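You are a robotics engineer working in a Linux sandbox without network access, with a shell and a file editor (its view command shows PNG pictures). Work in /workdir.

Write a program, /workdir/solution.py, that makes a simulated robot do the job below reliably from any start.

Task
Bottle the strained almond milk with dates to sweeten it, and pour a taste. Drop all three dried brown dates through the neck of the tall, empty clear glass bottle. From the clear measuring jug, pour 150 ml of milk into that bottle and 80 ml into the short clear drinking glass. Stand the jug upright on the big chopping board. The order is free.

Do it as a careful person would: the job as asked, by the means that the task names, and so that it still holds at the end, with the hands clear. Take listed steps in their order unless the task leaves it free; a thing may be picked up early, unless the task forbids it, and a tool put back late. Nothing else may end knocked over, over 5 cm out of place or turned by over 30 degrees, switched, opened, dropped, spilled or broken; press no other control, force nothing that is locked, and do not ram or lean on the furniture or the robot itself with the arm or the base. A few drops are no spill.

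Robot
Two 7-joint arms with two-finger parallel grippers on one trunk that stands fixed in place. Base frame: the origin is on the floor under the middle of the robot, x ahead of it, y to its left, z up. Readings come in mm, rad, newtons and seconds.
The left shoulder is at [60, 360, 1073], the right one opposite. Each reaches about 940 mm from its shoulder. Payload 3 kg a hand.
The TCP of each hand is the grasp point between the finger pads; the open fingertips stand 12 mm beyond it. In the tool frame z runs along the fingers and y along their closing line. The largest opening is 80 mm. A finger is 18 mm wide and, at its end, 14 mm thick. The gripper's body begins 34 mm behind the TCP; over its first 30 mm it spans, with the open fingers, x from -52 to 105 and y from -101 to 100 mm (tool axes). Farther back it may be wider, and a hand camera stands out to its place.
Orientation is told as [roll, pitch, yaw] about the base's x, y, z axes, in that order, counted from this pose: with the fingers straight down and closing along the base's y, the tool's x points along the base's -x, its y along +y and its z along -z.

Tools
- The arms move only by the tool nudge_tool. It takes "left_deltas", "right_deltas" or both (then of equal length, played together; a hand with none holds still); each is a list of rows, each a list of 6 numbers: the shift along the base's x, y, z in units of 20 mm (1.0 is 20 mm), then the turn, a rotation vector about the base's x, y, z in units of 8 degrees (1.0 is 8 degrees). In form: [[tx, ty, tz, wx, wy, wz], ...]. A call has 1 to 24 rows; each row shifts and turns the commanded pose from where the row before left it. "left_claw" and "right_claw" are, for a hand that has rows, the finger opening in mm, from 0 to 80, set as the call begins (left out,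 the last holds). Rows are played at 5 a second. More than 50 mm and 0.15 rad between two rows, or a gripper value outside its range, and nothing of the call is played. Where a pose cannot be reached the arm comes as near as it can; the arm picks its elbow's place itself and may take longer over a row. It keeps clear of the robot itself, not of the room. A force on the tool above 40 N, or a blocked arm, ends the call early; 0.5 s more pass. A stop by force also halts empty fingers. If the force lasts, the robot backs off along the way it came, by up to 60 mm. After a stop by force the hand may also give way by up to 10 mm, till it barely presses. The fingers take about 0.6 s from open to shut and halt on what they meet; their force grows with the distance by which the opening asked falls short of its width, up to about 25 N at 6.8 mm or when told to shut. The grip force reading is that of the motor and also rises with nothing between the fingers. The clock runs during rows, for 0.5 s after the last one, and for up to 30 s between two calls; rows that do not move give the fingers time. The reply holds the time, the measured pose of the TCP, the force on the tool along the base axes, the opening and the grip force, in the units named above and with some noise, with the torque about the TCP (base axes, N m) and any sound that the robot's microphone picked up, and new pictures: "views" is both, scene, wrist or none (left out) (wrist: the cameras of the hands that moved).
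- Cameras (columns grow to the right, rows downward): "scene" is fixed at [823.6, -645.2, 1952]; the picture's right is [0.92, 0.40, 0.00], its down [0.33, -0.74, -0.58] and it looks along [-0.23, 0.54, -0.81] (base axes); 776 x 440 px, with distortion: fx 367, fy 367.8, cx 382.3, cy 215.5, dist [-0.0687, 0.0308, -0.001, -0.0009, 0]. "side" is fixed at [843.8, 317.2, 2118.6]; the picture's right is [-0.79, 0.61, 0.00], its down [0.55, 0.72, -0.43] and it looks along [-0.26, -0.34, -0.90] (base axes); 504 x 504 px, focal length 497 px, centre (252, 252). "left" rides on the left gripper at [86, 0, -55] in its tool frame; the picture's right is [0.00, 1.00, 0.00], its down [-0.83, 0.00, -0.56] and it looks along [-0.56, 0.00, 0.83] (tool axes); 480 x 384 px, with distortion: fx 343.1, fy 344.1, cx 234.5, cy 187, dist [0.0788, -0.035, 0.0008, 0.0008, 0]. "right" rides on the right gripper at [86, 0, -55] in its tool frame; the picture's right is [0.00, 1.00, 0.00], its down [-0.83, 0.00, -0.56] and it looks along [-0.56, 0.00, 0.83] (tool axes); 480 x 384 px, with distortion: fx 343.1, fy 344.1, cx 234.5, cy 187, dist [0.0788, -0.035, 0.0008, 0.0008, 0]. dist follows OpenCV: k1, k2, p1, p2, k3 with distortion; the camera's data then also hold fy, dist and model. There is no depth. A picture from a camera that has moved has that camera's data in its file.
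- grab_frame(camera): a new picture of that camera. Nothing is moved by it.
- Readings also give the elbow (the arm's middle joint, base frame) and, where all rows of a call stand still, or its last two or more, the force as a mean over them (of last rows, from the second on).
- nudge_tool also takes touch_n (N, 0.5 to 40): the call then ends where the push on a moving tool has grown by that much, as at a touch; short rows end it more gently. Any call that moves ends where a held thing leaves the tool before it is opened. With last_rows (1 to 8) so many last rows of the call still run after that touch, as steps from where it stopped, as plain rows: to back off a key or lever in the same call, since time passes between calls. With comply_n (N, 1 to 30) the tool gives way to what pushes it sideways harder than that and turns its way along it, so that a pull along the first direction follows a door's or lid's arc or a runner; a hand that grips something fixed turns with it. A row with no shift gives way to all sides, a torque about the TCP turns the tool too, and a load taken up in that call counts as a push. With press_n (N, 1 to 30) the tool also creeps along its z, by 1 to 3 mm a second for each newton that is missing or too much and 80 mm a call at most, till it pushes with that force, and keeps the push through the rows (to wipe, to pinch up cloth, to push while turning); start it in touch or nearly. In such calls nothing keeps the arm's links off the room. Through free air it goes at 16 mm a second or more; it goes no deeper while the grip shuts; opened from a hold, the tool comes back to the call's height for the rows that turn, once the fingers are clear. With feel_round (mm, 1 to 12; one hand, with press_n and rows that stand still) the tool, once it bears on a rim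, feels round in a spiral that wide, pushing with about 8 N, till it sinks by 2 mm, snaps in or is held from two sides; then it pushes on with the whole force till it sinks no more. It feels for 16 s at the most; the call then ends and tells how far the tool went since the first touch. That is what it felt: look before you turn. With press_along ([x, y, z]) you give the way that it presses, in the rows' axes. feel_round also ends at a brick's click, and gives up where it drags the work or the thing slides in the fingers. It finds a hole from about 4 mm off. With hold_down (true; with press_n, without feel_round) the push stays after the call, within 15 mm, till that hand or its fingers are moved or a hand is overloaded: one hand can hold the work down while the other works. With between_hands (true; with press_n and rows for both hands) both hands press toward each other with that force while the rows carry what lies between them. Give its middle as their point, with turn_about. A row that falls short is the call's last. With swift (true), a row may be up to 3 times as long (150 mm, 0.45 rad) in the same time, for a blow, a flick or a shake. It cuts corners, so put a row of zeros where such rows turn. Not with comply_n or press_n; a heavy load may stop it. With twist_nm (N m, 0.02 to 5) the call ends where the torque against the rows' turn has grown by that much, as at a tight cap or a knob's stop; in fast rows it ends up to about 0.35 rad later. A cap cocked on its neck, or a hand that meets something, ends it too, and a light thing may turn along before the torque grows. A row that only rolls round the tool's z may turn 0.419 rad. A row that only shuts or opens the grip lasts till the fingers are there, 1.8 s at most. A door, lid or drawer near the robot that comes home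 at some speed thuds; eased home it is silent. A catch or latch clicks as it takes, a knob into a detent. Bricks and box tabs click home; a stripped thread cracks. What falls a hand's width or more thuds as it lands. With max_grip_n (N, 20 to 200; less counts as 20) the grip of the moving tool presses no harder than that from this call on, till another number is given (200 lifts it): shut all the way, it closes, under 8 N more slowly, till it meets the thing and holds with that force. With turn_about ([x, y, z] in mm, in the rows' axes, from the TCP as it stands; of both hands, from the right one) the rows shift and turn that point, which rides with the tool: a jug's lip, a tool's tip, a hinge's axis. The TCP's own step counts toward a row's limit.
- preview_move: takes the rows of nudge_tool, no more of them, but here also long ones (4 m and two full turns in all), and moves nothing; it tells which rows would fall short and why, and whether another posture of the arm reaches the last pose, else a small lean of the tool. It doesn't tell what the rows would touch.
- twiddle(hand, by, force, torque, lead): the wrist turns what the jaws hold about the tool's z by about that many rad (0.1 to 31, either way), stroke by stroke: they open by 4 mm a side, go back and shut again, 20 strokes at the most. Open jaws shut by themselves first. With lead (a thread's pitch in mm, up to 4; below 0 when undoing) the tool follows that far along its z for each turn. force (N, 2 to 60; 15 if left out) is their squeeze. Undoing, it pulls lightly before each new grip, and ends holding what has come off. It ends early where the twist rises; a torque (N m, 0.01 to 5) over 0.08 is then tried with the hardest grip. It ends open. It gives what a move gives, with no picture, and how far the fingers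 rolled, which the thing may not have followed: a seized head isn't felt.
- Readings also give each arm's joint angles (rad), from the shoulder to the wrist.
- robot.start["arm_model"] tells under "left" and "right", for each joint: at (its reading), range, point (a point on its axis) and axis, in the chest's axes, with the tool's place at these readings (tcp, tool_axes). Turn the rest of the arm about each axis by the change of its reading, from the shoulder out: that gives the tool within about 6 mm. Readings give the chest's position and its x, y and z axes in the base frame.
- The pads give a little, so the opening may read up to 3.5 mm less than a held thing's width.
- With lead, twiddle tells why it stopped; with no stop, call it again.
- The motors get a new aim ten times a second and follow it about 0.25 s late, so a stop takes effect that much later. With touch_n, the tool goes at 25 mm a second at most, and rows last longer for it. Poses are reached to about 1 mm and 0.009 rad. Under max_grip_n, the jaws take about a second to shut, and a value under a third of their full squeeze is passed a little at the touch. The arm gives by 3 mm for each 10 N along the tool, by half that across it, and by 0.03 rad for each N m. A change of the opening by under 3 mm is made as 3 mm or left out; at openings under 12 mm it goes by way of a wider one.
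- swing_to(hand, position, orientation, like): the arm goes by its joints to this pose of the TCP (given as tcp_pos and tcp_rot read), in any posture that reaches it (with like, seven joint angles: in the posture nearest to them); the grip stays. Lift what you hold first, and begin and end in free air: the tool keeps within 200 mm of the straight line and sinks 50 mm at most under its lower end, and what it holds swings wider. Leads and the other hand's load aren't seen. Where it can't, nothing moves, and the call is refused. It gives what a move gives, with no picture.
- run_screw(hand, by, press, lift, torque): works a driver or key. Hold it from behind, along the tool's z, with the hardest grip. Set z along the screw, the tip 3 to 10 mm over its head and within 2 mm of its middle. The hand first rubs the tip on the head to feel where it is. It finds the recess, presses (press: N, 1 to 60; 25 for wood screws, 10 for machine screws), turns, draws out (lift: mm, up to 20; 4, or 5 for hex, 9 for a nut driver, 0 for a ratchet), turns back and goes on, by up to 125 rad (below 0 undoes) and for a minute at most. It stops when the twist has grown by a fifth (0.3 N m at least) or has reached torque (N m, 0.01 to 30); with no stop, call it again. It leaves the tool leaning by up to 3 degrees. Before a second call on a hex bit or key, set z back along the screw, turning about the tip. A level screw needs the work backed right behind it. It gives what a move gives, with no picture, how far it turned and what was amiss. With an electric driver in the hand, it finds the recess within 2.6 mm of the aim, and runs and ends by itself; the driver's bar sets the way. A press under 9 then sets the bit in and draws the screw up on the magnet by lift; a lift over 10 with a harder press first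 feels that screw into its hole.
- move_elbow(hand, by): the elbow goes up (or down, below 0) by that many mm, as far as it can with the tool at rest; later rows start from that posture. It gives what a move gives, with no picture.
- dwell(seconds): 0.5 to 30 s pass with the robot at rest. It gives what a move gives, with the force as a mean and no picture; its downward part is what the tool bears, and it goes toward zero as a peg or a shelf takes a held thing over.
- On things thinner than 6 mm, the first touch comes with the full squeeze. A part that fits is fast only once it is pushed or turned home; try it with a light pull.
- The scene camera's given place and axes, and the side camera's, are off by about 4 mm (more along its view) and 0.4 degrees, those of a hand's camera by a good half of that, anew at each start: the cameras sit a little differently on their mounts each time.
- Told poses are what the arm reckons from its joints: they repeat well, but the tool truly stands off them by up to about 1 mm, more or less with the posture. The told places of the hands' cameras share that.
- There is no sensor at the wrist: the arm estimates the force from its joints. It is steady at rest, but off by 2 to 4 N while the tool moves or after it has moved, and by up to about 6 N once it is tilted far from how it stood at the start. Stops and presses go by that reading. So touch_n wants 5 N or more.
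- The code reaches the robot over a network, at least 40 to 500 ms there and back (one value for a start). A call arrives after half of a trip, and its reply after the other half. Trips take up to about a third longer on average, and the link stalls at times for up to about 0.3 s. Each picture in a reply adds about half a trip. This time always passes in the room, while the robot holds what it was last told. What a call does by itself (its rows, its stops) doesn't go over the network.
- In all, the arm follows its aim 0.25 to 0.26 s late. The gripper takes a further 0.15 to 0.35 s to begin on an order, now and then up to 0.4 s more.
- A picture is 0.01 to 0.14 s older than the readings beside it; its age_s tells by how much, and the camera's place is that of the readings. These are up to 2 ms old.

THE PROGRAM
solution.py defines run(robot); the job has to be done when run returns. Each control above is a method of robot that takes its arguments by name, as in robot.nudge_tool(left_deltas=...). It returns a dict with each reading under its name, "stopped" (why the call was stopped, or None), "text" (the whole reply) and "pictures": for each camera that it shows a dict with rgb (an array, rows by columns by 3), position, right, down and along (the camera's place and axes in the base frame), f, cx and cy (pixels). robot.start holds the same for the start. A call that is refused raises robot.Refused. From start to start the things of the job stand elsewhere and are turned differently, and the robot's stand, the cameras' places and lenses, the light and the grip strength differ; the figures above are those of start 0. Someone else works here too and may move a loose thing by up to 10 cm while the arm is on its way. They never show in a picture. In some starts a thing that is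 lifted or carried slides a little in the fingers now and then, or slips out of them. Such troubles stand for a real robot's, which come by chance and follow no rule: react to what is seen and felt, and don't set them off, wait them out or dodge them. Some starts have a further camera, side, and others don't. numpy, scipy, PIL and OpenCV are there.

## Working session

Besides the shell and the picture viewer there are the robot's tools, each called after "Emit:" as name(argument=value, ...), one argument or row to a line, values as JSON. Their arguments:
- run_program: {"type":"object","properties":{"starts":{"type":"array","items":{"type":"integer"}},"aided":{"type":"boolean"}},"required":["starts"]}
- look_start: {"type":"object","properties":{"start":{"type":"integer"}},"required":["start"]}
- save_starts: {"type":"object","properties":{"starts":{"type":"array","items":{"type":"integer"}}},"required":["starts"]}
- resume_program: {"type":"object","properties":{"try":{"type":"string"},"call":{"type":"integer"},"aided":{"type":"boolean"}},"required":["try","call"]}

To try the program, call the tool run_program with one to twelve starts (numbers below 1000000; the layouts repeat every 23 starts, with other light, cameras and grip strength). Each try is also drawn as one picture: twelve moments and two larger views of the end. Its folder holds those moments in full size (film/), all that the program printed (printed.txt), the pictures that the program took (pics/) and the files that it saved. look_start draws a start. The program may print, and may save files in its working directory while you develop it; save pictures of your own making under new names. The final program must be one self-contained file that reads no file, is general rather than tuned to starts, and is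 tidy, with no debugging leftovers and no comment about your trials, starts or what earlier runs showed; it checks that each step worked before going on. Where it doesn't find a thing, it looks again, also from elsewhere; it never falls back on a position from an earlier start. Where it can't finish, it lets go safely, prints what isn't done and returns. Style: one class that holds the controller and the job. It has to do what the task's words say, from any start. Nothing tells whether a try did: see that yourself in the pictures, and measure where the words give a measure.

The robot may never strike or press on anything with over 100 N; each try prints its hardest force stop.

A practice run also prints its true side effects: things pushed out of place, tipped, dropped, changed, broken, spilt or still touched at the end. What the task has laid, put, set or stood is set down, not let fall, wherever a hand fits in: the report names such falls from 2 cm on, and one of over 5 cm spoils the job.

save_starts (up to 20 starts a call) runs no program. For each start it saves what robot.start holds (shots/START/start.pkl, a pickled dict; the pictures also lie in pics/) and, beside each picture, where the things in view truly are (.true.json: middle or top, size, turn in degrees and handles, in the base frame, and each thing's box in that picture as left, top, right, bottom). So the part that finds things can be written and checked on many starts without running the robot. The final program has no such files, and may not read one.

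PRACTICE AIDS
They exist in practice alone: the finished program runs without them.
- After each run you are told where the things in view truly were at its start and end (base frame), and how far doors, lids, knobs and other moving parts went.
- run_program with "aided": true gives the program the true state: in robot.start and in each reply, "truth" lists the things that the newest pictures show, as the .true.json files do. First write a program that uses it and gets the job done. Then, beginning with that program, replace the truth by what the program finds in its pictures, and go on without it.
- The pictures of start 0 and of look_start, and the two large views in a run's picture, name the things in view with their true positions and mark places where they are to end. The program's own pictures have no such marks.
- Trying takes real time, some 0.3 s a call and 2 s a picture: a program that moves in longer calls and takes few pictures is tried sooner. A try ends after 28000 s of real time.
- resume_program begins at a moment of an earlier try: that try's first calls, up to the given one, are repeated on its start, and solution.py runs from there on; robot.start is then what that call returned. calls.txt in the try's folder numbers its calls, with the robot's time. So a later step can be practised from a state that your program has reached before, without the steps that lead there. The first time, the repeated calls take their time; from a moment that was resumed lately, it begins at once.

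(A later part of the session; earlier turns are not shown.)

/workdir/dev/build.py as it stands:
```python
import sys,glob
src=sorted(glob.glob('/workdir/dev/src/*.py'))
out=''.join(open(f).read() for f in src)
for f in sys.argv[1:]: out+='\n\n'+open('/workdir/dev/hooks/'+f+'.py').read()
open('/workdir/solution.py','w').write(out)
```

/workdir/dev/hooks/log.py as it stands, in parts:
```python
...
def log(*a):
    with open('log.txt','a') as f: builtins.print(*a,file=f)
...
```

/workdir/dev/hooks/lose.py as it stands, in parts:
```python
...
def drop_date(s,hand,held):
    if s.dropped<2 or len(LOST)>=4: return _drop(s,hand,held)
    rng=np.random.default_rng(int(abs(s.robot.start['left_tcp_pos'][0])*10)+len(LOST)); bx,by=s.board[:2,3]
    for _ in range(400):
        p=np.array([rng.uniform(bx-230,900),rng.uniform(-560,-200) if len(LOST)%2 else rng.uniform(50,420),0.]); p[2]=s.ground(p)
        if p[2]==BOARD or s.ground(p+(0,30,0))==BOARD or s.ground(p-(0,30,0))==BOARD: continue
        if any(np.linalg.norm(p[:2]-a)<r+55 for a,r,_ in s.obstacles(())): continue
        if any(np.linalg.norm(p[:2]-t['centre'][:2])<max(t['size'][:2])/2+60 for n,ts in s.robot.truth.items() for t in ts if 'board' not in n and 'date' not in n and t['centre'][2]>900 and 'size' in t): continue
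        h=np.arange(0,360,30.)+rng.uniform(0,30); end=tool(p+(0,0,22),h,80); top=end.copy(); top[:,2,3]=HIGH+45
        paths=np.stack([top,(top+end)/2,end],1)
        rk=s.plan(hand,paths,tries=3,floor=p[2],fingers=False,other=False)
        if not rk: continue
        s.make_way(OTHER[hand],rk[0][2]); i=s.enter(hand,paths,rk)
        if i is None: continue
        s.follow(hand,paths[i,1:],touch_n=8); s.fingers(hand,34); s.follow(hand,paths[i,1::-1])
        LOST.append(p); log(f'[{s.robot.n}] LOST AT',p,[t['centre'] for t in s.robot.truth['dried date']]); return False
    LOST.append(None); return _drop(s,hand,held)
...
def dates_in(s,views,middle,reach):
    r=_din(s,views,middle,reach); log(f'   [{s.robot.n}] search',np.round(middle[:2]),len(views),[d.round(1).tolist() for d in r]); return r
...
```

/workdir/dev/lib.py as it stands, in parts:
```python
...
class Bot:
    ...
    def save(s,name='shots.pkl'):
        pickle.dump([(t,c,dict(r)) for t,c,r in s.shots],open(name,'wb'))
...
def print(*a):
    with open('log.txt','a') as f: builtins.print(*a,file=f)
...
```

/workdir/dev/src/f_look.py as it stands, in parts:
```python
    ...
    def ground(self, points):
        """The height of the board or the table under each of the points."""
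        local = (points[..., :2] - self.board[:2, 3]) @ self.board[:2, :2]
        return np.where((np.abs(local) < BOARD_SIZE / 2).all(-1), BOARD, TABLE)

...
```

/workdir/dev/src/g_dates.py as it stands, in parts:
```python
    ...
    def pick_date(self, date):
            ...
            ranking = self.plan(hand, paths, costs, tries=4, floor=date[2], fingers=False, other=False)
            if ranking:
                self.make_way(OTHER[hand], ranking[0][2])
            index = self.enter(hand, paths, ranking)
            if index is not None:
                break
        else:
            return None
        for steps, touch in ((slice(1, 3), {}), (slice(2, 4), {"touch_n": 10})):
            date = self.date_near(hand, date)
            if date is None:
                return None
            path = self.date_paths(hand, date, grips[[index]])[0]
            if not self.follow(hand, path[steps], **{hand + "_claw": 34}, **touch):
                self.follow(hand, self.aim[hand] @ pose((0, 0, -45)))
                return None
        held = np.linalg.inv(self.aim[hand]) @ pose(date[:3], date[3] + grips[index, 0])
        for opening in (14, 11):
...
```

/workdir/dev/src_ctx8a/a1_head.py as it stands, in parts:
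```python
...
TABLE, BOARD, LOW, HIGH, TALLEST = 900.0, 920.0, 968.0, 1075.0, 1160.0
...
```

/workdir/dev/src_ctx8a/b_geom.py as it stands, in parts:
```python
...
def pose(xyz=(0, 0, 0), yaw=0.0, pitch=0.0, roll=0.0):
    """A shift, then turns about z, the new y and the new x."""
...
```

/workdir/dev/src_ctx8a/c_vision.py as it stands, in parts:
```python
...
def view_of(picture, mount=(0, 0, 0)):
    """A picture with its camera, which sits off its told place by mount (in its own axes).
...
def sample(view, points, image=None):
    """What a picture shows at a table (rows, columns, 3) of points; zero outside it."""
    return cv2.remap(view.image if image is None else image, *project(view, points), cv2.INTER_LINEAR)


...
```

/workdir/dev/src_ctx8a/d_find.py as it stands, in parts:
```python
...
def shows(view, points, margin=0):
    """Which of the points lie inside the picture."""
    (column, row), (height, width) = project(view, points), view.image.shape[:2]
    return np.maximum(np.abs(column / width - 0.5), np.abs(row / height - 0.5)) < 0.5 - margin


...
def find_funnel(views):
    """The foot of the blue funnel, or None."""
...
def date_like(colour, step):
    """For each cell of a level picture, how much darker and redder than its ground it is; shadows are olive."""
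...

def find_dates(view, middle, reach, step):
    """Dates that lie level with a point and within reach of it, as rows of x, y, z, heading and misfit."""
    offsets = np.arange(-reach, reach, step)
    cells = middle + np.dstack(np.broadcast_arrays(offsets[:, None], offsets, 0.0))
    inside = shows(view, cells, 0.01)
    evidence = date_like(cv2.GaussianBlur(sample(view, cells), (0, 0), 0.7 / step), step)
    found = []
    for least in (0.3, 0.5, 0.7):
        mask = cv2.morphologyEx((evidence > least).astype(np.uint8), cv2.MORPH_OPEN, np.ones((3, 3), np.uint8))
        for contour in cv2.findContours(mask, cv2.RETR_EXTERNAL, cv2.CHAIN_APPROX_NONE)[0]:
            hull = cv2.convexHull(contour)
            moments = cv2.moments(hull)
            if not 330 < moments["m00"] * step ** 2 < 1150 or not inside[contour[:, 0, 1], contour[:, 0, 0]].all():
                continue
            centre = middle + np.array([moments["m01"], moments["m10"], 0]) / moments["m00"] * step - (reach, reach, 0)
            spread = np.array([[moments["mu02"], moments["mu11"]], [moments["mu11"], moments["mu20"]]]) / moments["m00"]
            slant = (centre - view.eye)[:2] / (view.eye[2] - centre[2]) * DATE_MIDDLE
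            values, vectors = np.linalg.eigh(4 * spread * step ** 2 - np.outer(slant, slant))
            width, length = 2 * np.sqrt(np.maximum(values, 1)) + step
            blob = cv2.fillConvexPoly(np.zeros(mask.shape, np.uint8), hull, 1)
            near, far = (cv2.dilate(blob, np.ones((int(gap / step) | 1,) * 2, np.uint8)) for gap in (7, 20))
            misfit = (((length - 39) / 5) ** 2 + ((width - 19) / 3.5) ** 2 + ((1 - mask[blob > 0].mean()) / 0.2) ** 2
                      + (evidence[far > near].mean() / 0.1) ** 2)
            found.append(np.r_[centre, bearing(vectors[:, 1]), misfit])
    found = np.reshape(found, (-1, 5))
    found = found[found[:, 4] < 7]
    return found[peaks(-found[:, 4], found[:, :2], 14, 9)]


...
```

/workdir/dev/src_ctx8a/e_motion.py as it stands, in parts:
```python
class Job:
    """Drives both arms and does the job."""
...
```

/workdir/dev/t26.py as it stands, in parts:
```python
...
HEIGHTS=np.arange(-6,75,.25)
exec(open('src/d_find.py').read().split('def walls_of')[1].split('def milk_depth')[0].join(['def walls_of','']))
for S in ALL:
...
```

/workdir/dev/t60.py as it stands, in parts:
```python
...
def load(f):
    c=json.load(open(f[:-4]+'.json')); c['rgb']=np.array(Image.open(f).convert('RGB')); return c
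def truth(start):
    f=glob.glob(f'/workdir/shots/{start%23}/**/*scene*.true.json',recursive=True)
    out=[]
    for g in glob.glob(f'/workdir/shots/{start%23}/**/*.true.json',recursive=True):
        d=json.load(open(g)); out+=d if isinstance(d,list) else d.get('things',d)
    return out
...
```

```bash
cd /workdir/runs; for s in 23 29 36 39; do echo == $s; grep -v "confirm\|TEXT" 036_start$s/log.txt | cut -c1-200 | tail -n +9 | head -40; done; python3 - <<'E'
import json,glob
for g in glob.glob('/workdir/shots/0/**/*scene*.true.json',recursive=True):
    d=json.load(open(g)); d=d if isinstance(d,list) else d.get('things',d)
    print([(t['name'],t['centre'],t.get('size')) for t in d if t['centre'][2]>880])
E
```

```text
== 23
[34 t=57.9] pick_date [] -> right 25.4s
[43 t=71.0] drop_date ['right'] -> True 29.8s
   grip right [ 0. 90.  0.] [ 790. -198.  928.   92.] reach 748
   fingers right 14 16.4 12.8
[51 t=86.6] pick_date [] -> right 22.2s
   REFUSED swing_to it found no way there; nothing moved
   REFUSED swing_to it found no way there; nothing moved
[61 t=100.1] drop_date ['right'] -> True 23.0s
END {'bottle': 150.0, 'glass': 80.0} set() 3 False 64 106.1
== 29
   grip right [ 0. 75.  0.] [810. -71. 928.  97.] reach 804
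   fingers right 14 16.8 12.4
[32 t=62.0] pick_date [] -> right 28.9s
[41 t=77.8] drop_date ['right'] -> True 33.7s
   grip right [180.  90.   6.] [ 842. -196.  928.   93.] reach 799
   fingers right 14 16.2 7.7
[48 t=93.5] pick_date [] -> right 22.4s
[54] LOST AT [543.64 200.12 900.  ] [[661.0, 46.0, 938.0], [542.0, 208.0, 909.0], [655.0, 24.0, 939.0]]
   [62] search [ 756. -114.] 3 [[976.6, -223.6, 928.0, 73.2, 5.4]]
[62 t=125.8] pick_date [] -> None 0.3s
   [68] search [680.   0.] 3 []
   [75] search [480.   0.] 3 [[540.0, 209.7, 908.0, -151.3, 0.3]]
   grip left [180.  90.  -6.] [ 542.  210.  908. -150.] reach 505
   fingers left 14 15.5 6.9
[83 t=161.4] pick_date [] -> left 19.6s
[92 t=177.2] drop_date ['left'] -> True 26.5s
END {'bottle': 150.0, 'glass': 80.0} set() 3 False 94 182.9
== 36
[33 t=62.4] pick_date [] -> right 32.1s
[42 t=77.6] drop_date ['right'] -> True 34.3s
   grip right [ 0. 90.  0.] [ 710. -123.  928.   88.] reach 692
   fingers right 14 17.2 14.2
[50 t=95.3] pick_date [] -> right 24.8s
[56] LOST AT [580.13 171.25 900.  ] [[526.0, -3.0, 938.0], [555.0, -31.0, 938.0], [589.0, 170.0, 908.0]]
   [64] search [ 653. -163.] 3 [[877.8, -269.4, 928.0, 105.1, 3.8]]
[66 t=131.4] pick_date [] -> None 4.1s
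   [72] search [480.   0.] 3 [[586.5, 170.1, 908.0, 161.3, 0.5]]
   grip left [180.  90.   6.] [588. 169. 908. 159.] reach 561
   fingers left 14 17.0 14.4
[79 t=155.5] pick_date [] -> left 19.7s
[89 t=174.6] drop_date ['left'] -> True 32.9s
END {'bottle': 150.0, 'glass': 80.0} set() 3 False 91 181.3
== 39
[32 t=55.1] pick_date [] -> right 29.9s
[41 t=66.8] drop_date ['right'] -> True 28.7s
   grip right [ 0. 90.  0.] [760. -72. 928.  89.] reach 757
   fingers right 14 16.0 13.3
[49 t=82.6] pick_date [] -> right 24.4s
[55] LOST AT [580.74 214.04 900.  ] [[561.0, 36.0, 935.0], [576.0, 23.0, 938.0], [587.0, 217.0, 908.0]]
   [62] search [ 709. -114.] 3 []
   [68] search [680.   0.] 3 [[919.8, -240.9, 928.0, -157.5, 4.4]]
[70 t=120.7] pick_date [] -> None 4.2s
   [77] search [480.   0.] 3 [[590.0, 217.9, 908.0, 58.8, 1.2]]
   grip left [180.  90.   0.] [588. 216. 908.  53.] reach 547
   fingers left 14 16.0 13.5
[84 t=144.3] pick_date [] -> left 17.7s
[93 t=160.5] drop_date ['left'] -> True 27.6s
END {'bottle': 150.0, 'glass': 80.0} set() 3 False 95 165.7
[('dried date', [700.0, -199.0, 928.0], [40.0, 20.0, 17.0]), ('glass bottle', [589.0, 28.0, 1038.0], [88.0, 88.0, 236.0]), ('dried date', [792.0, -198.0, 927.0], [40.0, 20.0, 17.0]), ('dried date', [759.0, -71.0, 928.0], [40.0, 20.0, 17.0]), ('measuring jug', [793.0, 223.0, 972.0], [173.0, 120.0, 145.0]), ('drinking glass', [544.0, 203.0, 955.0], [72.0, 70.0, 109.0]), ('big chopping board', [708.0, -117.0, 910.0], [440.0, 560.0, 20.0])]
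```

```bash
cd /workdir/dev; sed -i 's/rng.uniform(-560,-200) if len(LOST)%2 else rng.uniform(50,420)/rng.uniform(-560,-200)/; s/len(LOST)>=4/len(LOST)>=3/' hooks/lose.py; python3 build.py log trace lose
```

```text
(no output)
```

Emit:
run_program(
  starts=[23,29,32,43],
  aided=true,
)

```text
start 23: the program ran to its end; ended at 216 s after 163 calls; force stops 0; side effects: none; picture: runs/037_start23/film.png
truly, at the start (base frame, mm): dried date middle [700.0, -199.0, 928.0], turned 90.0 degrees; glass bottle middle [589.0, 28.0, 1038.0], turned 90.0 degrees; dried date middle [792.0, -198.0, 927.0], turned 91.0 degrees; dried date middle [759.0, -71.0, 928.0], turned 90.0 degrees; measuring jug middle [793.0, 223.0, 972.0], turned -160.0 degrees; drinking glass middle [544.0, 203.0, 955.0], turned -172.0 degrees; big chopping board middle [708.0, -117.0, 910.0], turned 90.0 degrees
truly, at the end (base frame, mm): dried date middle [573.0, 22.0, 936.0], turned 38.0 degrees; glass bottle middle [589.0, 28.0, 1038.0], turned 90.0 degrees; dried date middle [597.0, -373.0, 908.0], turned 170.0 degrees; dried date middle [595.0, 0.0, 938.0], turned -166.0 degrees; measuring jug middle [793.0, 223.0, 972.0], turned -160.0 degrees; drinking glass middle [544.0, 203.0, 955.0], turned -172.0 degrees; big chopping board middle [708.0, -117.0, 910.0], turned 90.0 degrees; almond jar lid middle [530.0, 640.0, 1034.0], turned 90.0 degrees; funnel middle [555.0, 368.0, 962.0], turned 90.0 degrees
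truly, parts that move: hanging ring turns from -80 (shut) to 80 (open) degrees: -0 at the start, -0 to -0 on the way, -0 at the end; top peninsula chest drawer slides from 0 (shut) to 475 (open) mm: 0 at the start, 0 to 0 on the way, 0 at the end; kitchen scale tare button slides from 0 (shut) to 2 (open) mm: -0 at the start, -0 to -0 on the way, -0 at the end
Not done: 1 of the dates not seen to arrive in the bottle; 150 ml not seen in the bottle, which holds about 150; 80 ml not seen in the glass, which holds about 80; the jug is not standing on the board

start 29: the program ran to its end; ended at 249 s after 162 calls; force stops 0; side effects: none; picture: runs/037_start29/film.png
truly, at the start (base frame, mm): dried date middle [751.0, -198.0, 928.0], turned 90.0 degrees; glass bottle middle [639.0, 28.0, 1038.0], turned 90.0 degrees; dried date middle [842.0, -198.0, 927.0], turned 91.0 degrees; dried date middle [809.0, -71.0, 928.0], turned 90.0 degrees; measuring jug middle [873.0, 209.0, 972.0], turned 179.0 degrees; drinking glass middle [644.0, 222.0, 955.0], turned 123.0 degrees; big chopping board middle [758.0, -117.0, 910.0], turned 90.0 degrees
truly, at the end (base frame, mm): dried date middle [613.0, 43.0, 938.0], turned -128.0 degrees; glass bottle middle [639.0, 28.0, 1038.0], turned 90.0 degrees; dried date middle [625.0, -620.0, 907.0], turned 5.0 degrees; dried date middle [653.0, 57.0, 940.0], turned -19.0 degrees; measuring jug middle [873.0, 209.0, 972.0], turned 179.0 degrees; drinking glass middle [644.0, 222.0, 955.0], turned 123.0 degrees; big chopping board middle [758.0, -117.0, 910.0], turned 90.0 degrees; almond jar lid middle [580.0, 640.0, 1034.0], turned 90.0 degrees; funnel middle [605.0, 368.0, 962.0], turned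 90.0 degrees
truly, parts that move: hanging ring turns from -80 (shut) to 80 (open) degrees: -0 at the start, -0 to -0 on the way, -0 at the end; second peninsula chest drawer slides from 0 (shut) to 475 (open) mm: 0 at the start, 0 to 0 on the way, 0 at the end; kitchen scale tare button slides from 0 (shut) to 2 (open) mm: -0 at the start, -0 to -0 on the way, -0 at the end
Not done: 1 of the dates not seen to arrive in the bottle; 150 ml not seen in the bottle, which holds about 150; 80 ml not seen in the glass, which holds about 80; the jug is not standing on the board

start 32: the program ran to its end; ended at 257 s after 182 calls; force stops 2, the hardest at 41 N; side effects: blender cup tipped; blender cup was pushed out of place; picture: runs/037_start32/film.png
truly, at the start (base frame, mm): dried date middle [700.0, -149.0, 928.0], turned 90.0 degrees; glass bottle middle [589.0, 78.0, 1038.0], turned 90.0 degrees; dried date middle [792.0, -148.0, 927.0], turned 91.0 degrees; dried date middle [759.0, -21.0, 928.0], turned 90.0 degrees; measuring jug middle [860.0, 249.0, 972.0], turned 176.0 degrees; drinking glass middle [543.0, 274.0, 955.0], turned -148.0 degrees; big chopping board middle [708.0, -67.0, 910.0], turned 90.0 degrees
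truly, at the end (base frame, mm): dried date middle [790.0, -301.0, 908.0], turned -27.0 degrees; glass bottle middle [589.0, 78.0, 1038.0], turned 90.0 degrees; dried date middle [572.0, 54.0, 937.0], turned 145.0 degrees; dried date middle [579.0, 97.0, 939.0], turned 95.0 degrees; measuring jug middle [860.0, 249.0, 972.0], turned 176.0 degrees; drinking glass middle [543.0, 274.0, 955.0], turned -148.0 degrees; big chopping board middle [708.0, -67.0, 910.0], turned 90.0 degrees; funnel middle [555.0, 418.0, 962.0], turned 90.0 degrees; almond jar lid middle [530.0, 690.0, 1034.0], turned 90.0 degrees
truly, parts that move: hanging ring turns from -80 (shut) to 80 (open) degrees: -0 at the start, -4.1 to 3.6 on the way, 3.6 at the end; top peninsula chest drawer slides from 0 (shut) to 475 (open) mm: 0 at the start, 0 to 0 on the way, 0 at the end; second peninsula chest drawer slides from 0 (shut) to 475 (open) mm: 0 at the start, 0 to 0 on the way, 0 at the end; kitchen scale tare button slides from 0 (shut) to 2 (open) mm: -0 at the start, -0 to -0 on the way, -0 at the end
Not done: 1 of the dates not seen to arrive in the bottle; 150 ml not seen in the bottle, which holds about 150; 80 ml not seen in the glass, which holds about 80; the jug is not standing on the board

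start 43: the program ran to its end; ended at 263 s after 175 calls; force stops 0; side effects: none; picture: runs/037_start43/film.png
truly, at the start (base frame, mm): dried date middle [750.0, -149.0, 928.0], turned 90.0 degrees; glass bottle middle [639.0, 78.0, 1038.0], turned 90.0 degrees; dried date middle [842.0, -148.0, 927.0], turned 91.0 degrees; dried date middle [809.0, -21.0, 928.0], turned 90.0 degrees; measuring jug middle [771.0, 290.0, 972.0], turned 90.0 degrees; drinking glass middle [626.0, 260.0, 955.0], turned -42.0 degrees; big chopping board middle [758.0, -67.0, 910.0], turned 90.0 degrees
truly, at the end (base frame, mm): dried date middle [653.0, 96.0, 938.0], turned 108.0 degrees; glass bottle middle [639.0, 78.0, 1038.0], turned 90.0 degrees; dried date middle [645.0, -512.0, 907.0], turned 95.0 degrees; dried date middle [645.0, 54.0, 939.0], turned 0.0 degrees; measuring jug middle [771.0, 290.0, 972.0], turned 90.0 degrees; drinking glass middle [626.0, 260.0, 955.0], turned -42.0 degrees; big chopping board middle [758.0, -67.0, 910.0], turned 90.0 degrees; funnel middle [605.0, 418.0, 962.0], turned 90.0 degrees
truly, parts that move: hanging ring turns from -80 (shut) to 80 (open) degrees: -0 at the start, -0 to -0 on the way, -0 at the end; second peninsula chest drawer slides from 0 (shut) to 475 (open) mm: 0 at the start, 0 to 0 on the way, 0 at the end; third peninsula chest drawer slides from 0 (shut) to 475 (open) mm: 0 at the start, 0 to 0 on the way, 0 at the end; kitchen scale tare button slides from 0 (shut) to 2 (open) mm: -0 at the start, -0 to -0 on the way, -0 at the end
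Not done: 1 of the dates not seen to arrive in the bottle; 150 ml not seen in the bottle, which holds about 150; 80 ml not seen in the glass, which holds about 80; the jug is not standing on the board
```

```bash
cd /workdir/runs; for s in 32 23 43; do echo == $s; grep -v "confirm\|TEXT" 037_start$s/log.txt | cut -c1-170 | sed -n '/LOST AT/,$p' | grep -v "3 \[\]" | head -30; done; grep -B8 "LOST AT" 037_start32/log.txt | cut -c1-200
cd /workdir/dev; cat > t61.py <<'E'
import sys, json, glob, numpy as np, cv2
from t60 import *
D={'037_start23':(597,-373),'037_start29':(625,-620),'037_start32':(790,-301),'037_start43':(645,-512)}
rows=[]
for run,p in D.items():
    ts=[]
    for f in sorted(glob.glob(f'/workdir/runs/{run}/pics/*.png'))[22:]:
        v=S.view_of(load(f)); P=np.r_[p,908.]
        if S.shows(v,P[None],0.05)[0] and v.axes[2,2]<-.6:
            o=np.arange(-50,50,.8); im=S.sample(v,P+np.dstack(np.broadcast_arrays(o[:,None],o,0.))); ts.append(np.clip(im*1.8,0,255).astype(np.uint8))
            if len(ts)<3: print(run,f[-13:],im[56:69,58:67].reshape(-1,3).mean(0).round(),np.median(im.reshape(-1,3),0).round())
    ts=(ts+[ts[0]*0]*10)[:10]; rows.append(np.hstack(ts))
Image.fromarray(np.vstack(rows)).save('/tmp/a.png')
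E
python3 t61.py
```

```text
== 32
[54] LOST AT [ 789.99 -330.14  900.  ] [[790.0, -301.0, 908.0], [572.0, 54.0, 937.0], [579.0, 97.0, 939.0]]
   [61] search [706. -66.] 3 [[784.3, -299.6, 908.0, 146.9, 3.4]]
   grip right [180.  90.   0.] [ 786. -298.  908.  159.] reach 729
   [64 t=116.0] STOP nudge_tool stopped in row 6 (right hand): the force on the tool passed its limit at 41 N (the readings are from after the stop); the commanded pose i
   not arrived right [  0.31   2.82 -45.  ] [ 0.02  0.02 -0.  ] [ 0.12  0.62 -0.04  1.35  0.    1.16  0.45]
[65 t=117.0] pick_date [] -> None 7.1s
   [99] search [880.   0.] 3 [[926.5, -178.8, 928.0, 92.8, 3.7]]
[100 t=160.1] pick_date [] -> None 2.0s
   [107] search [ 680. -240.] 3 [[788.4, -298.7, 908.0, 164.4, 0.2]]
   [110 t=172.9] STOP nudge_tool stopped in row 6 (right hand): the force on the tool passed its limit at 40 N (the readings are from after the stop); the commanded pose 
   not arrived right [ 11.03   0.28 -41.7 ] [-0.01 -0.    0.  ] [ 0.04  0.6   0.06  1.39 -0.03  1.15  0.51]
[111 t=174.0] pick_date [] -> None 7.4s
   [145] search [ 880. -240.] 3 [[787.6, -297.3, 908.0, 163.9, 1.2]]
[147 t=217.2] pick_date [] -> None 2.8s
   [178] search [706. -66.] 3 [[921.2, -163.4, 928.0, 97.2, 3.5]]
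[178 t=251.9] pick_date [] -> None 0.3s
END {'bottle': 150.0, 'glass': 80.0} set() 2 False 180 257.2
== 23
[54] LOST AT [ 670.94 -495.96  900.  ] [[573.0, 22.0, 936.0], [597.0, -373.0, 908.0], [595.0, 0.0, 938.0]]
   [67] search [680.   0.] 3 [[919.2, -237.5, 928.0, -158.0, 3.0]]
[69 t=111.1] pick_date [] -> None 4.4s
   [106] search [880.   0.] 3 [[925.4, -221.7, 928.0, 97.1, 5.3]]
[106 t=150.7] pick_date [] -> None 0.4s
   [118] search [ 880. -240.] 3 [[926.1, -219.7, 928.0, 98.3, 3.9]]
[118 t=162.6] pick_date [] -> None 0.3s
END {'bottle': 150.0, 'glass': 80.0} set() 2 False 163 216.0
== 43
[62] LOST AT [ 648.09 -514.51  900.  ] [[653.0, 96.0, 938.0], [645.0, -512.0, 907.0], [645.0, 54.0, 939.0]]
   [69] search [756. -66.] 3 [[980.7, -171.0, 928.0, 118.0, 2.2]]
[69 t=131.1] pick_date [] -> None 0.3s
END {'bottle': 150.0, 'glass': 80.0} set() 2 False 172 262.7
   [34] confirm bottle True [588.88  75.56 920.  ] shift [-0.31 -0.31]  
   [38] confirm bottle True [588.88  75.88 920.  ] shift [0.   0.31]  
   TEXT ["right joints allow a turn about the tool's z of: [1.396, -4.189]", 'heard: thud']
[41 t=71.3] drop_date ['right'] -> True 29.3s
   grip right [ 0. 90.  0.] [ 700. -150.  928.   84.] reach 674
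   fingers right 14 17.0 13.9
[50 t=88.1] pick_date [] -> right 23.2s
   TEXT ["right joints allow a turn about the tool's z of: [3.84, -2.618]"]
[54] LOST AT [ 789.99 -330.14  900.  ] [[790.0, -301.0, 908.0], [572.0, 54.0, 937.0], [579.0, 97.0, 939.0]]
037_start23 076_right.png [91. 56. 39.] [71. 58. 40.]
037_start23 /079_left.png [65. 40. 27.] [85. 72. 54.]
037_start29 /085_left.png [44. 40. 35.] [45. 41. 36.]
037_start29 129_right.png [140. 142. 120.] [63. 52. 40.]
037_start32 079_right.png [93. 64. 51.] [180. 166. 128.]
037_start32 081_right.png [45. 28. 18.] [138. 106.  77.]
037_start43 /093_left.png [76. 70. 61.] [58. 50. 35.]
037_start43 /095_left.png [33. 33. 27.] [59. 51. 35.]
```

View /tmp/a.png

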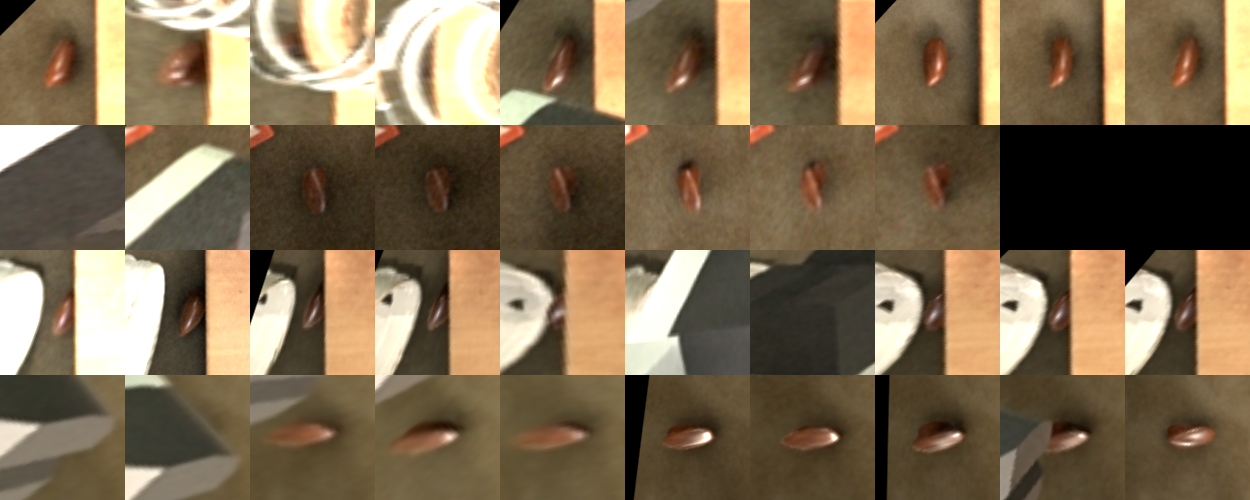

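```bash
cd /workdir/dev; python3 - <<'E'
p='src/d_find.py'; s=open(p).read()
s=s.replace('''def find_dates(view, middle, reach, step):''','''def reddish(colour, step):
    """For each cell of a level picture, how much it is a small red spot on a dark ground."""
    red, green, _ = np.moveaxis(np.log(colour + 8), -1, 0)
    kernel = np.ones((int(34 / step) | 1,) * 2, np.uint8)
    spot = cv2.morphologyEx(cv2.GaussianBlur(red - green, (0, 0), 1.5 / step), cv2.MORPH_TOPHAT, kernel)
    dark = cv2.morphologyEx(cv2.morphologyEx(green, cv2.MORPH_CLOSE, kernel), cv2.MORPH_OPEN, kernel) < np.log(120)
    return np.clip((spot - 0.06) / 0.2, 0, 1) * dark


def find_dates(view, middle, reach, step):''')
s=s.replace('''    evidence = date_like(cv2.GaussianBlur(sample(view, cells), (0, 0), 0.7 / step), step)
''','''    colour = cv2.GaussianBlur(sample(view, cells), (0, 0), 0.7 / step)
    evidence = date_like(colour, step)
    if middle[2] < BOARD:
        evidence = np.maximum(evidence, reddish(colour, step))
''')
open(p,'w').write(s)
E
python3 build.py; cat > t62.py <<'E'
import sys, json, glob, numpy as np, cv2
from t60 import *
D={'037_start23':(597,-373),'037_start29':(625,-620),'037_start32':(790,-301),'037_start43':(645,-512),'036_start29':(542,208),'036_start36':(589,170),'036_start39':(587,217),'035_start715573':(703,298)}
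rows=[]
for run,p in D.items():
    ts=[]; res=[]
    for f in sorted(glob.glob(f'/workdir/runs/{run}/pics/*.png'))[(22 if '035' not in run else -10):]:
        v=S.view_of(load(f)); P=np.r_[p,908.]
        if S.shows(v,P[None],0.05)[0] and v.axes[2,2]<-.6:
            r=S.find_dates(v,P,100,1.4); r=r[np.linalg.norm(r[:,:2]-p,axis=1)<15]
            res.append('%.0f,%.0f/%.1f'%(*(r[0,:2]-p),r[0,4]) if len(r) else '-')
            o=np.arange(-100,100,1.4); im=cv2.GaussianBlur(S.sample(v,P+np.dstack(np.broadcast_arrays(o[:,None],o,0.))),(0,0),.5)
            ev=np.dstack([S.reddish(im,1.4),S.date_like(im,1.4),0*im[...,0]])*255
            ts.append(np.vstack([np.clip(im*1.3,0,255)[40:-40,10:-10],ev[40:-40,10:-10]]).astype(np.uint8))
    print(run,' '.join(res))
    ts=(ts+[ts[0]*0]*10)[:10]; rows.append(np.hstack(ts))
Image.fromarray(np.vstack(rows)).save('/tmp/a.png')
E
python3 t62.py
```

```text
037_start23 1,-1/0.1 2,-1/3.4 - - 0,-0/1.2 2,-1/1.2 6,-2/1.9 -1,-2/0.7 -2,-2/0.1 0,-1/0.1 -2,-2/0.3 -3,-1/0.2 -2,-1/0.6 -2,-3/1.4 -3,-2/0.9 -0,-1/0.0 -4,-2/0.8 -3,-2/0.8 -2,-1/0.4 1,-1/0.3
037_start29 - - 0,1/0.6 -1,1/0.5 -1,0/0.6 -2,1/0.2 -3,1/0.6 -3,-0/0.5
037_start32 3,1/4.3 -0,3/0.2 -3,1/6.7 - - - - - - -1,-1/6.7 -2,4/0.2 -2,4/0.4 -1,3/2.1 -1,4/0.3 -3,6/1.5 -1,4/0.4 1,2/2.4 -3,6/0.4 -1,4/0.4 1,3/0.3 -1,4/0.3 - -2,6/0.3 -0,2/0.9 - - - -6,9/4.6 -1,4/0.3 -3,4/0.3 -1,4/0.2 1,2/2.2
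037_start43 - - -4,-9/0.3 -1,-11/0.9 -2,-9/0.3 -2,-5/4.3 -0,-4/1.1 -3,-1/1.4 - - - - -4,0/2.8 -4,-3/0.9 -2,-5/0.5 -1,-0/1.8
036_start29 -1,2/0.4 -2,1/0.1 -1,3/0.2 1,2/0.7 - - -
036_start36 -4,-3/1.4 -4,-1/0.6 -4,0/0.6 -3,-2/0.6 -2,-1/1.1 - - -
036_start39 4,-1/4.7 5,1/1.4 1,-3/0.3 0,-3/2.4 - - -
035_start715573 - -3,-1/3.6
```

View /tmp/a.png

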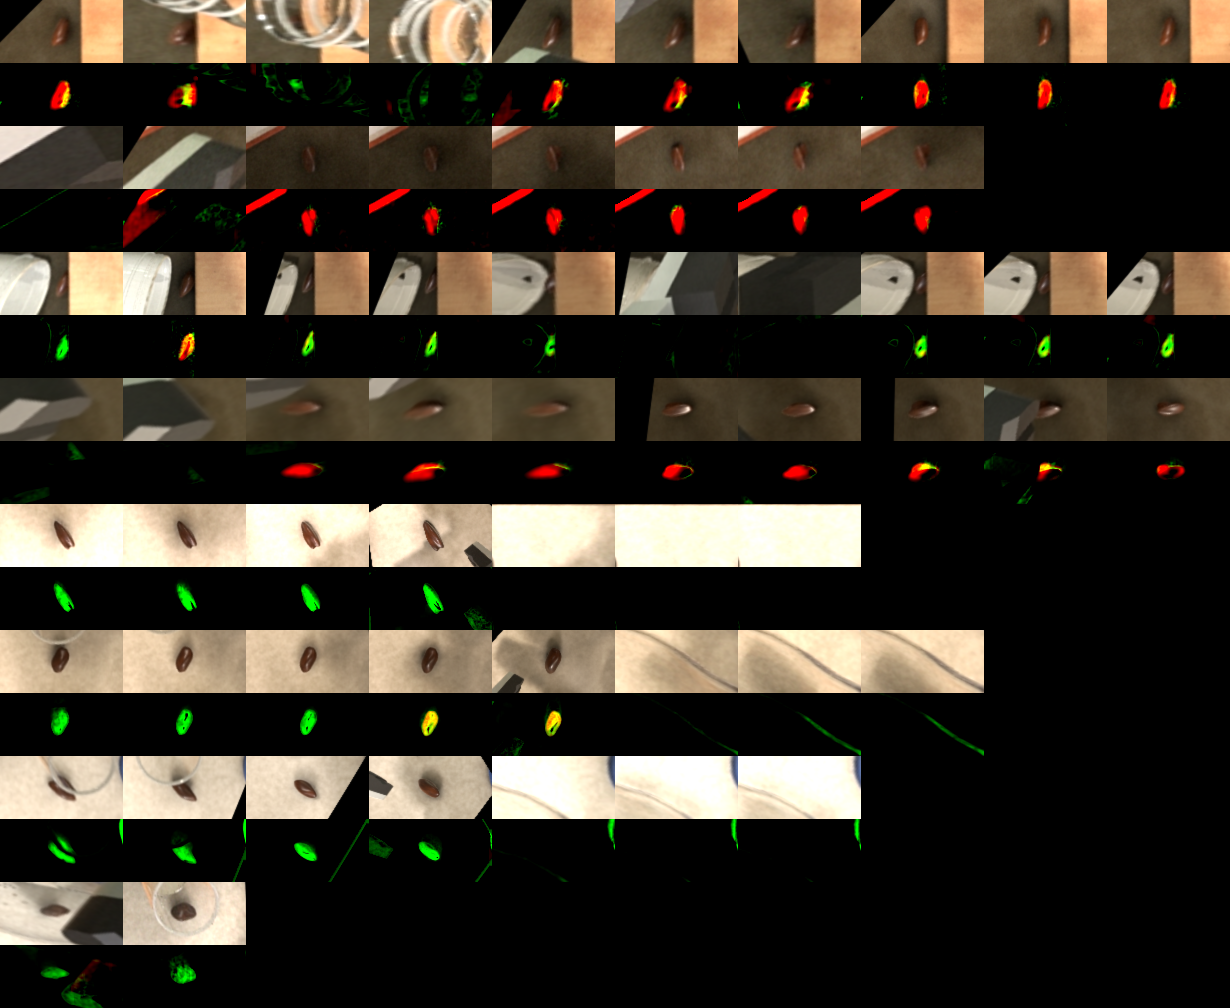

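```bash
cd /workdir/dev; python3 - <<'E'
p='src/g_dates.py'; s=open(p).read()
old='''        for steps, touch in ((slice(1, 3), {}), (slice(2, 4), {"touch_n": 10})):
'''
new='''        feeling = {"touch_n": 10}
        for steps, touch in ((slice(1, 3), feeling if date[2] < BOARD else {}), (slice(2, 4), feeling)):
'''
assert old in s; open(p,'w').write(s.replace(old,new))
E
python3 build.py; cat > t63.py <<'E'
from t60 import *
def mk(run):
    start=int(run.split('start')[-1]); T=truth(start); g=lambda n:[t for t in T if t['name']==n][0]; b=g('big chopping board')
    j=S.Job.__new__(S.Job); j.board=S.pose((b['centre'][0],b['centre'][1],920),b['yaw']); j.holder=None; j.dropped=0; j.jug_heading=g('measuring jug')['yaw']+180
    j.things={'bottle':np.r_[g('glass bottle')['centre'][:2],920.],'glass':np.r_[g('drinking glass')['centre'][:2],900.],'jug':np.r_[g('measuring jug')['centre'][:2],900.]}
    fs=[f for f in sorted(glob.glob(run+'/pics/*.png')) if 'scene' not in f and 'side' not in f]
    V=[S.view_of(load(f)) for f in fs[:6]]; fu=S.find_funnel(V)
    if fu is not None: j.things['funnel']=fu
    D=np.array([t['centre'][:2] for t in T if t['name']=='dried date'])
    r=j.dates_in(V,j.board[:3,3],420); out=f"{start}: "+' '.join('%.0f'%np.linalg.norm(D-d[:2],axis=1).min() for d in r)
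    if '037' in run:
        j.dropped=2; V=[S.view_of(load(f)) for f in fs[22:]]; V=[v for v in V if v.axes[2,2]<-.7]; seen=[]
        for i in range(0,len(V)-2,2):
            m=V[i+1].eye+V[i+1].axes[2]*(950-V[i+1].eye[2])/V[i+1].axes[2,2]
            seen+=['(%.0f,%.0f %.1f)'%(d[0],d[1],d[4]) for d in j.dates_in(V[i:i+3],m,260)]
        out+='\n   '+' '.join(seen)+'\n'
    return out
if __name__=='__main__':
    with Pool(2) as p: print(' | '.join(p.map(mk,sys.argv[1:])))
E
OMP_NUM_THREADS=1 python3 t63.py ../runs/03[45]_start* ../runs/02[45]_start* ../runs/037_start*
```

```text
115: 3 6 7 | 116: 2 4 4 | 117: 4 1 2 | 118: 7 9 4 | 119: 9 8 7 | 121: 2 2 3 | 122: 7 3 6 | 127: 3 2 3 | 129: 6 8 5 | 130: 3 8 5 | 132: 3 5 6 | 143: 7 4 5 | 122393: 4 6 4 | 17876: 8 7 6 | 207034: 4 6 5 | 23008: 3 8 2 | 283948: 6 2 2 | 391016: 1 3 7 | 483179: 5 2 5 | 48562: 7 8 12 | 598318: 3 2 3 | 715573: 6 5 6 | 839521: 6 1 6 | 948404: 2 6 4 | 100: 5 4 131 | 101: 3 5 2 | 102: 3 3 1 | 103: 5 8 8 | 92: 1 3 3 | 93: 7 5 6 | 94: 4 5 6 | 95: 3 3 3 | 96: 4 6 1 | 97: 4 4 4 | 98: 10 9 9 | 99: 8 10 9 | 104: 9 3 7 | 105: 5 9 10 | 106: 9 6 7 | 107: 4 5 4 | 108: 5 3 4 | 109: 2 7 5 | 110: 1 1 1 | 111: 5 4 4 | 112: 4 3 5 | 113: 1 5 4 | 114: 2 0 1 | 120: 3 3 5 | 23: 3 6 5
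   (595,-375 0.1) (595,-375 0.1) (594,-374 0.3) (927,-226 5.5) (925,-220 3.2) (596,-374 0.2) (596,-375 0.2) (595,-374 0.6) (921,-215 5.4)
 | 29: 2 2 0
   (625,-619 0.3) (622,-619 0.3) (623,-619 0.2) (972,-224 1.5)
 | 32: 2 2 1
   (922,-175 4.9) (788,-297 0.2) (790,-298 0.3) (789,-297 0.4) (789,-297 0.2) (788,-295 0.6) (391,-302 3.9) (788,-297 0.3) (790,-297 0.1)
 | 43: 4 3
   (982,-170 1.9) (642,-510 2.9) (641,-515 0.8) (643,-517 0.5)
```

```bash
cd /workdir/dev; sed -i 's/^        h=np.arange(0,360,30.)/        if np.linalg.norm(p[:2]-(bx+73,-466))<175: continue\n&/; s/len(LOST)>=3/len(LOST)>=2/' hooks/lose.py; python3 build.py log trace lose
```

```text
(no output)
```

Emit:
run_program(
  starts=[23,29,32,43],
  aided=true,
)

```text
start 23: the program ran to its end; ended at 305 s after 205 calls; force stops 0; side effects: none; picture: runs/038_start23/film.png
truly, at the start (base frame, mm): dried date middle [700.0, -199.0, 928.0], turned 90.0 degrees; glass bottle middle [589.0, 28.0, 1038.0], turned 90.0 degrees; dried date middle [792.0, -198.0, 927.0], turned 91.0 degrees; dried date middle [759.0, -71.0, 928.0], turned 90.0 degrees; measuring jug middle [793.0, 223.0, 972.0], turned -160.0 degrees; drinking glass middle [544.0, 203.0, 955.0], turned -172.0 degrees; big chopping board middle [708.0, -117.0, 910.0], turned 90.0 degrees
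truly, at the end (base frame, mm): dried date middle [609.0, 36.0, 938.0], turned -54.0 degrees; glass bottle middle [589.0, 28.0, 1038.0], turned 90.0 degrees; dried date middle [579.0, 39.0, 938.0], turned 139.0 degrees; dried date middle [569.0, 21.0, 938.0], turned -37.0 degrees; measuring jug middle [793.0, 223.0, 972.0], turned -160.0 degrees; drinking glass middle [544.0, 203.0, 955.0], turned -172.0 degrees; big chopping board middle [708.0, -117.0, 910.0], turned 90.0 degrees; almond jar lid middle [530.0, 640.0, 1034.0], turned 90.0 degrees; funnel middle [555.0, 368.0, 962.0], turned 90.0 degrees
truly, parts that move: hanging ring turns from -80 (shut) to 80 (open) degrees: -0 at the start, -1.5 to -0 on the way, -0.3 at the end; top peninsula chest drawer slides from 0 (shut) to 475 (open) mm: 0 at the start, 0 to 0 on the way, 0 at the end; second peninsula chest drawer slides from 0 (shut) to 475 (open) mm: 0 at the start, 0 to 0 on the way, 0 at the end
Not done: 150 ml not seen in the bottle, which holds about 150; 80 ml not seen in the glass, which holds about 80; the jug is not standing on the board

start 29: the program ran to its end; ended at 378 s after 227 calls; force stops 0; side effects: none; picture: runs/038_start29/film.png
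truly, at the start (base frame, mm): dried date middle [751.0, -198.0, 928.0], turned 90.0 degrees; glass bottle middle [639.0, 28.0, 1038.0], turned 90.0 degrees; dried date middle [842.0, -198.0, 927.0], turned 91.0 degrees; dried date middle [809.0, -71.0, 928.0], turned 90.0 degrees; measuring jug middle [873.0, 209.0, 972.0], turned 179.0 degrees; drinking glass middle [644.0, 222.0, 955.0], turned 123.0 degrees; big chopping board middle [758.0, -117.0, 910.0], turned 90.0 degrees
truly, at the end (base frame, mm): dried date middle [624.0, 6.0, 938.0], turned -25.0 degrees; glass bottle middle [639.0, 28.0, 1038.0], turned 90.0 degrees; dried date middle [650.0, 50.0, 938.0], turned 146.0 degrees; dried date middle [626.0, 39.0, 938.0], turned -8.0 degrees; measuring jug middle [873.0, 209.0, 972.0], turned 179.0 degrees; drinking glass middle [644.0, 222.0, 955.0], turned 123.0 degrees; big chopping board middle [758.0, -117.0, 910.0], turned 90.0 degrees; almond jar lid middle [580.0, 640.0, 1034.0], turned 90.0 degrees; funnel middle [605.0, 368.0, 962.0], turned 90.0 degrees
truly, parts that move: hanging ring turns from -80 (shut) to 80 (open) degrees: -0 at the start, -0 to -0 on the way, -0 at the end; second peninsula chest drawer slides from 0 (shut) to 475 (open) mm: 0 at the start, 0 to 0 on the way, 0 at the end; kitchen scale tare button slides from 0 (shut) to 2 (open) mm: -0 at the start, -0 to -0 on the way, -0 at the end; top peninsula chest drawer slides from 0 (shut) to 475 (open) mm: 0 at the start, 0 to 0 on the way, 0 at the end
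Not done: 150 ml not seen in the bottle, which holds about 150; 80 ml not seen in the glass, which holds about 80; the jug is not standing on the board

start 32: the program ran to its end; ended at 282 s after 177 calls; force stops 0; side effects: none; picture: runs/038_start32/film.png
truly, at the start (base frame, mm): dried date middle [700.0, -149.0, 928.0], turned 90.0 degrees; glass bottle middle [589.0, 78.0, 1038.0], turned 90.0 degrees; dried date middle [792.0, -148.0, 927.0], turned 91.0 degrees; dried date middle [759.0, -21.0, 928.0], turned 90.0 degrees; measuring jug middle [860.0, 249.0, 972.0], turned 176.0 degrees; drinking glass middle [543.0, 274.0, 955.0], turned -148.0 degrees; big chopping board middle [708.0, -67.0, 910.0], turned 90.0 degrees
truly, at the end (base frame, mm): dried date middle [593.0, 61.0, 938.0], turned -155.0 degrees; glass bottle middle [589.0, 78.0, 1038.0], turned 90.0 degrees; dried date middle [603.0, 96.0, 938.0], turned -162.0 degrees; dried date middle [584.0, 105.0, 938.0], turned 10.0 degrees; measuring jug middle [860.0, 249.0, 972.0], turned 176.0 degrees; drinking glass middle [543.0, 274.0, 955.0], turned -148.0 degrees; big chopping board middle [708.0, -67.0, 910.0], turned 90.0 degrees; funnel middle [555.0, 418.0, 962.0], turned 90.0 degrees; almond jar lid middle [530.0, 690.0, 1034.0], turned 90.0 degrees
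truly, parts that move: hanging ring turns from -80 (shut) to 80 (open) degrees: -0 at the start, -11.1 to 0.9 on the way, 0.9 at the end
Not done: 150 ml not seen in the bottle, which holds about 150; 80 ml not seen in the glass, which holds about 80; the jug is not standing on the board

start 43: the program ran to its end; ended at 402 s after 255 calls; force stops 0; side effects: none; picture: runs/038_start43/film.png
truly, at the start (base frame, mm): dried date middle [750.0, -149.0, 928.0], turned 90.0 degrees; glass bottle middle [639.0, 78.0, 1038.0], turned 90.0 degrees; dried date middle [842.0, -148.0, 927.0], turned 91.0 degrees; dried date middle [809.0, -21.0, 928.0], turned 90.0 degrees; measuring jug middle [771.0, 290.0, 972.0], turned 90.0 degrees; drinking glass middle [626.0, 260.0, 955.0], turned -42.0 degrees; big chopping board middle [758.0, -67.0, 910.0], turned 90.0 degrees
truly, at the end (base frame, mm): dried date middle [628.0, 77.0, 938.0], turned 113.0 degrees; glass bottle middle [639.0, 78.0, 1038.0], turned 90.0 degrees; dried date middle [652.0, 94.0, 938.0], turned 21.0 degrees; dried date middle [660.0, 74.0, 938.0], turned 78.0 degrees; measuring jug middle [771.0, 290.0, 972.0], turned 90.0 degrees; drinking glass middle [626.0, 260.0, 955.0], turned -42.0 degrees; big chopping board middle [758.0, -67.0, 910.0], turned 90.0 degrees; funnel middle [605.0, 418.0, 962.0], turned 90.0 degrees
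truly, parts that move: hanging ring turns from -80 (shut) to 80 (open) degrees: -0 at the start, -0 to -0 on the way, -0 at the end; second peninsula chest drawer slides from 0 (shut) to 475 (open) mm: 0 at the start, 0 to 0 on the way, 0 at the end; kitchen scale tare button slides from 0 (shut) to 2 (open) mm: -0 at the start, -0 to -0 on the way, -0 at the end
Not done: 150 ml not seen in the bottle, which holds about 150; 80 ml not seen in the glass, which holds about 80; the jug is not standing on the board
```

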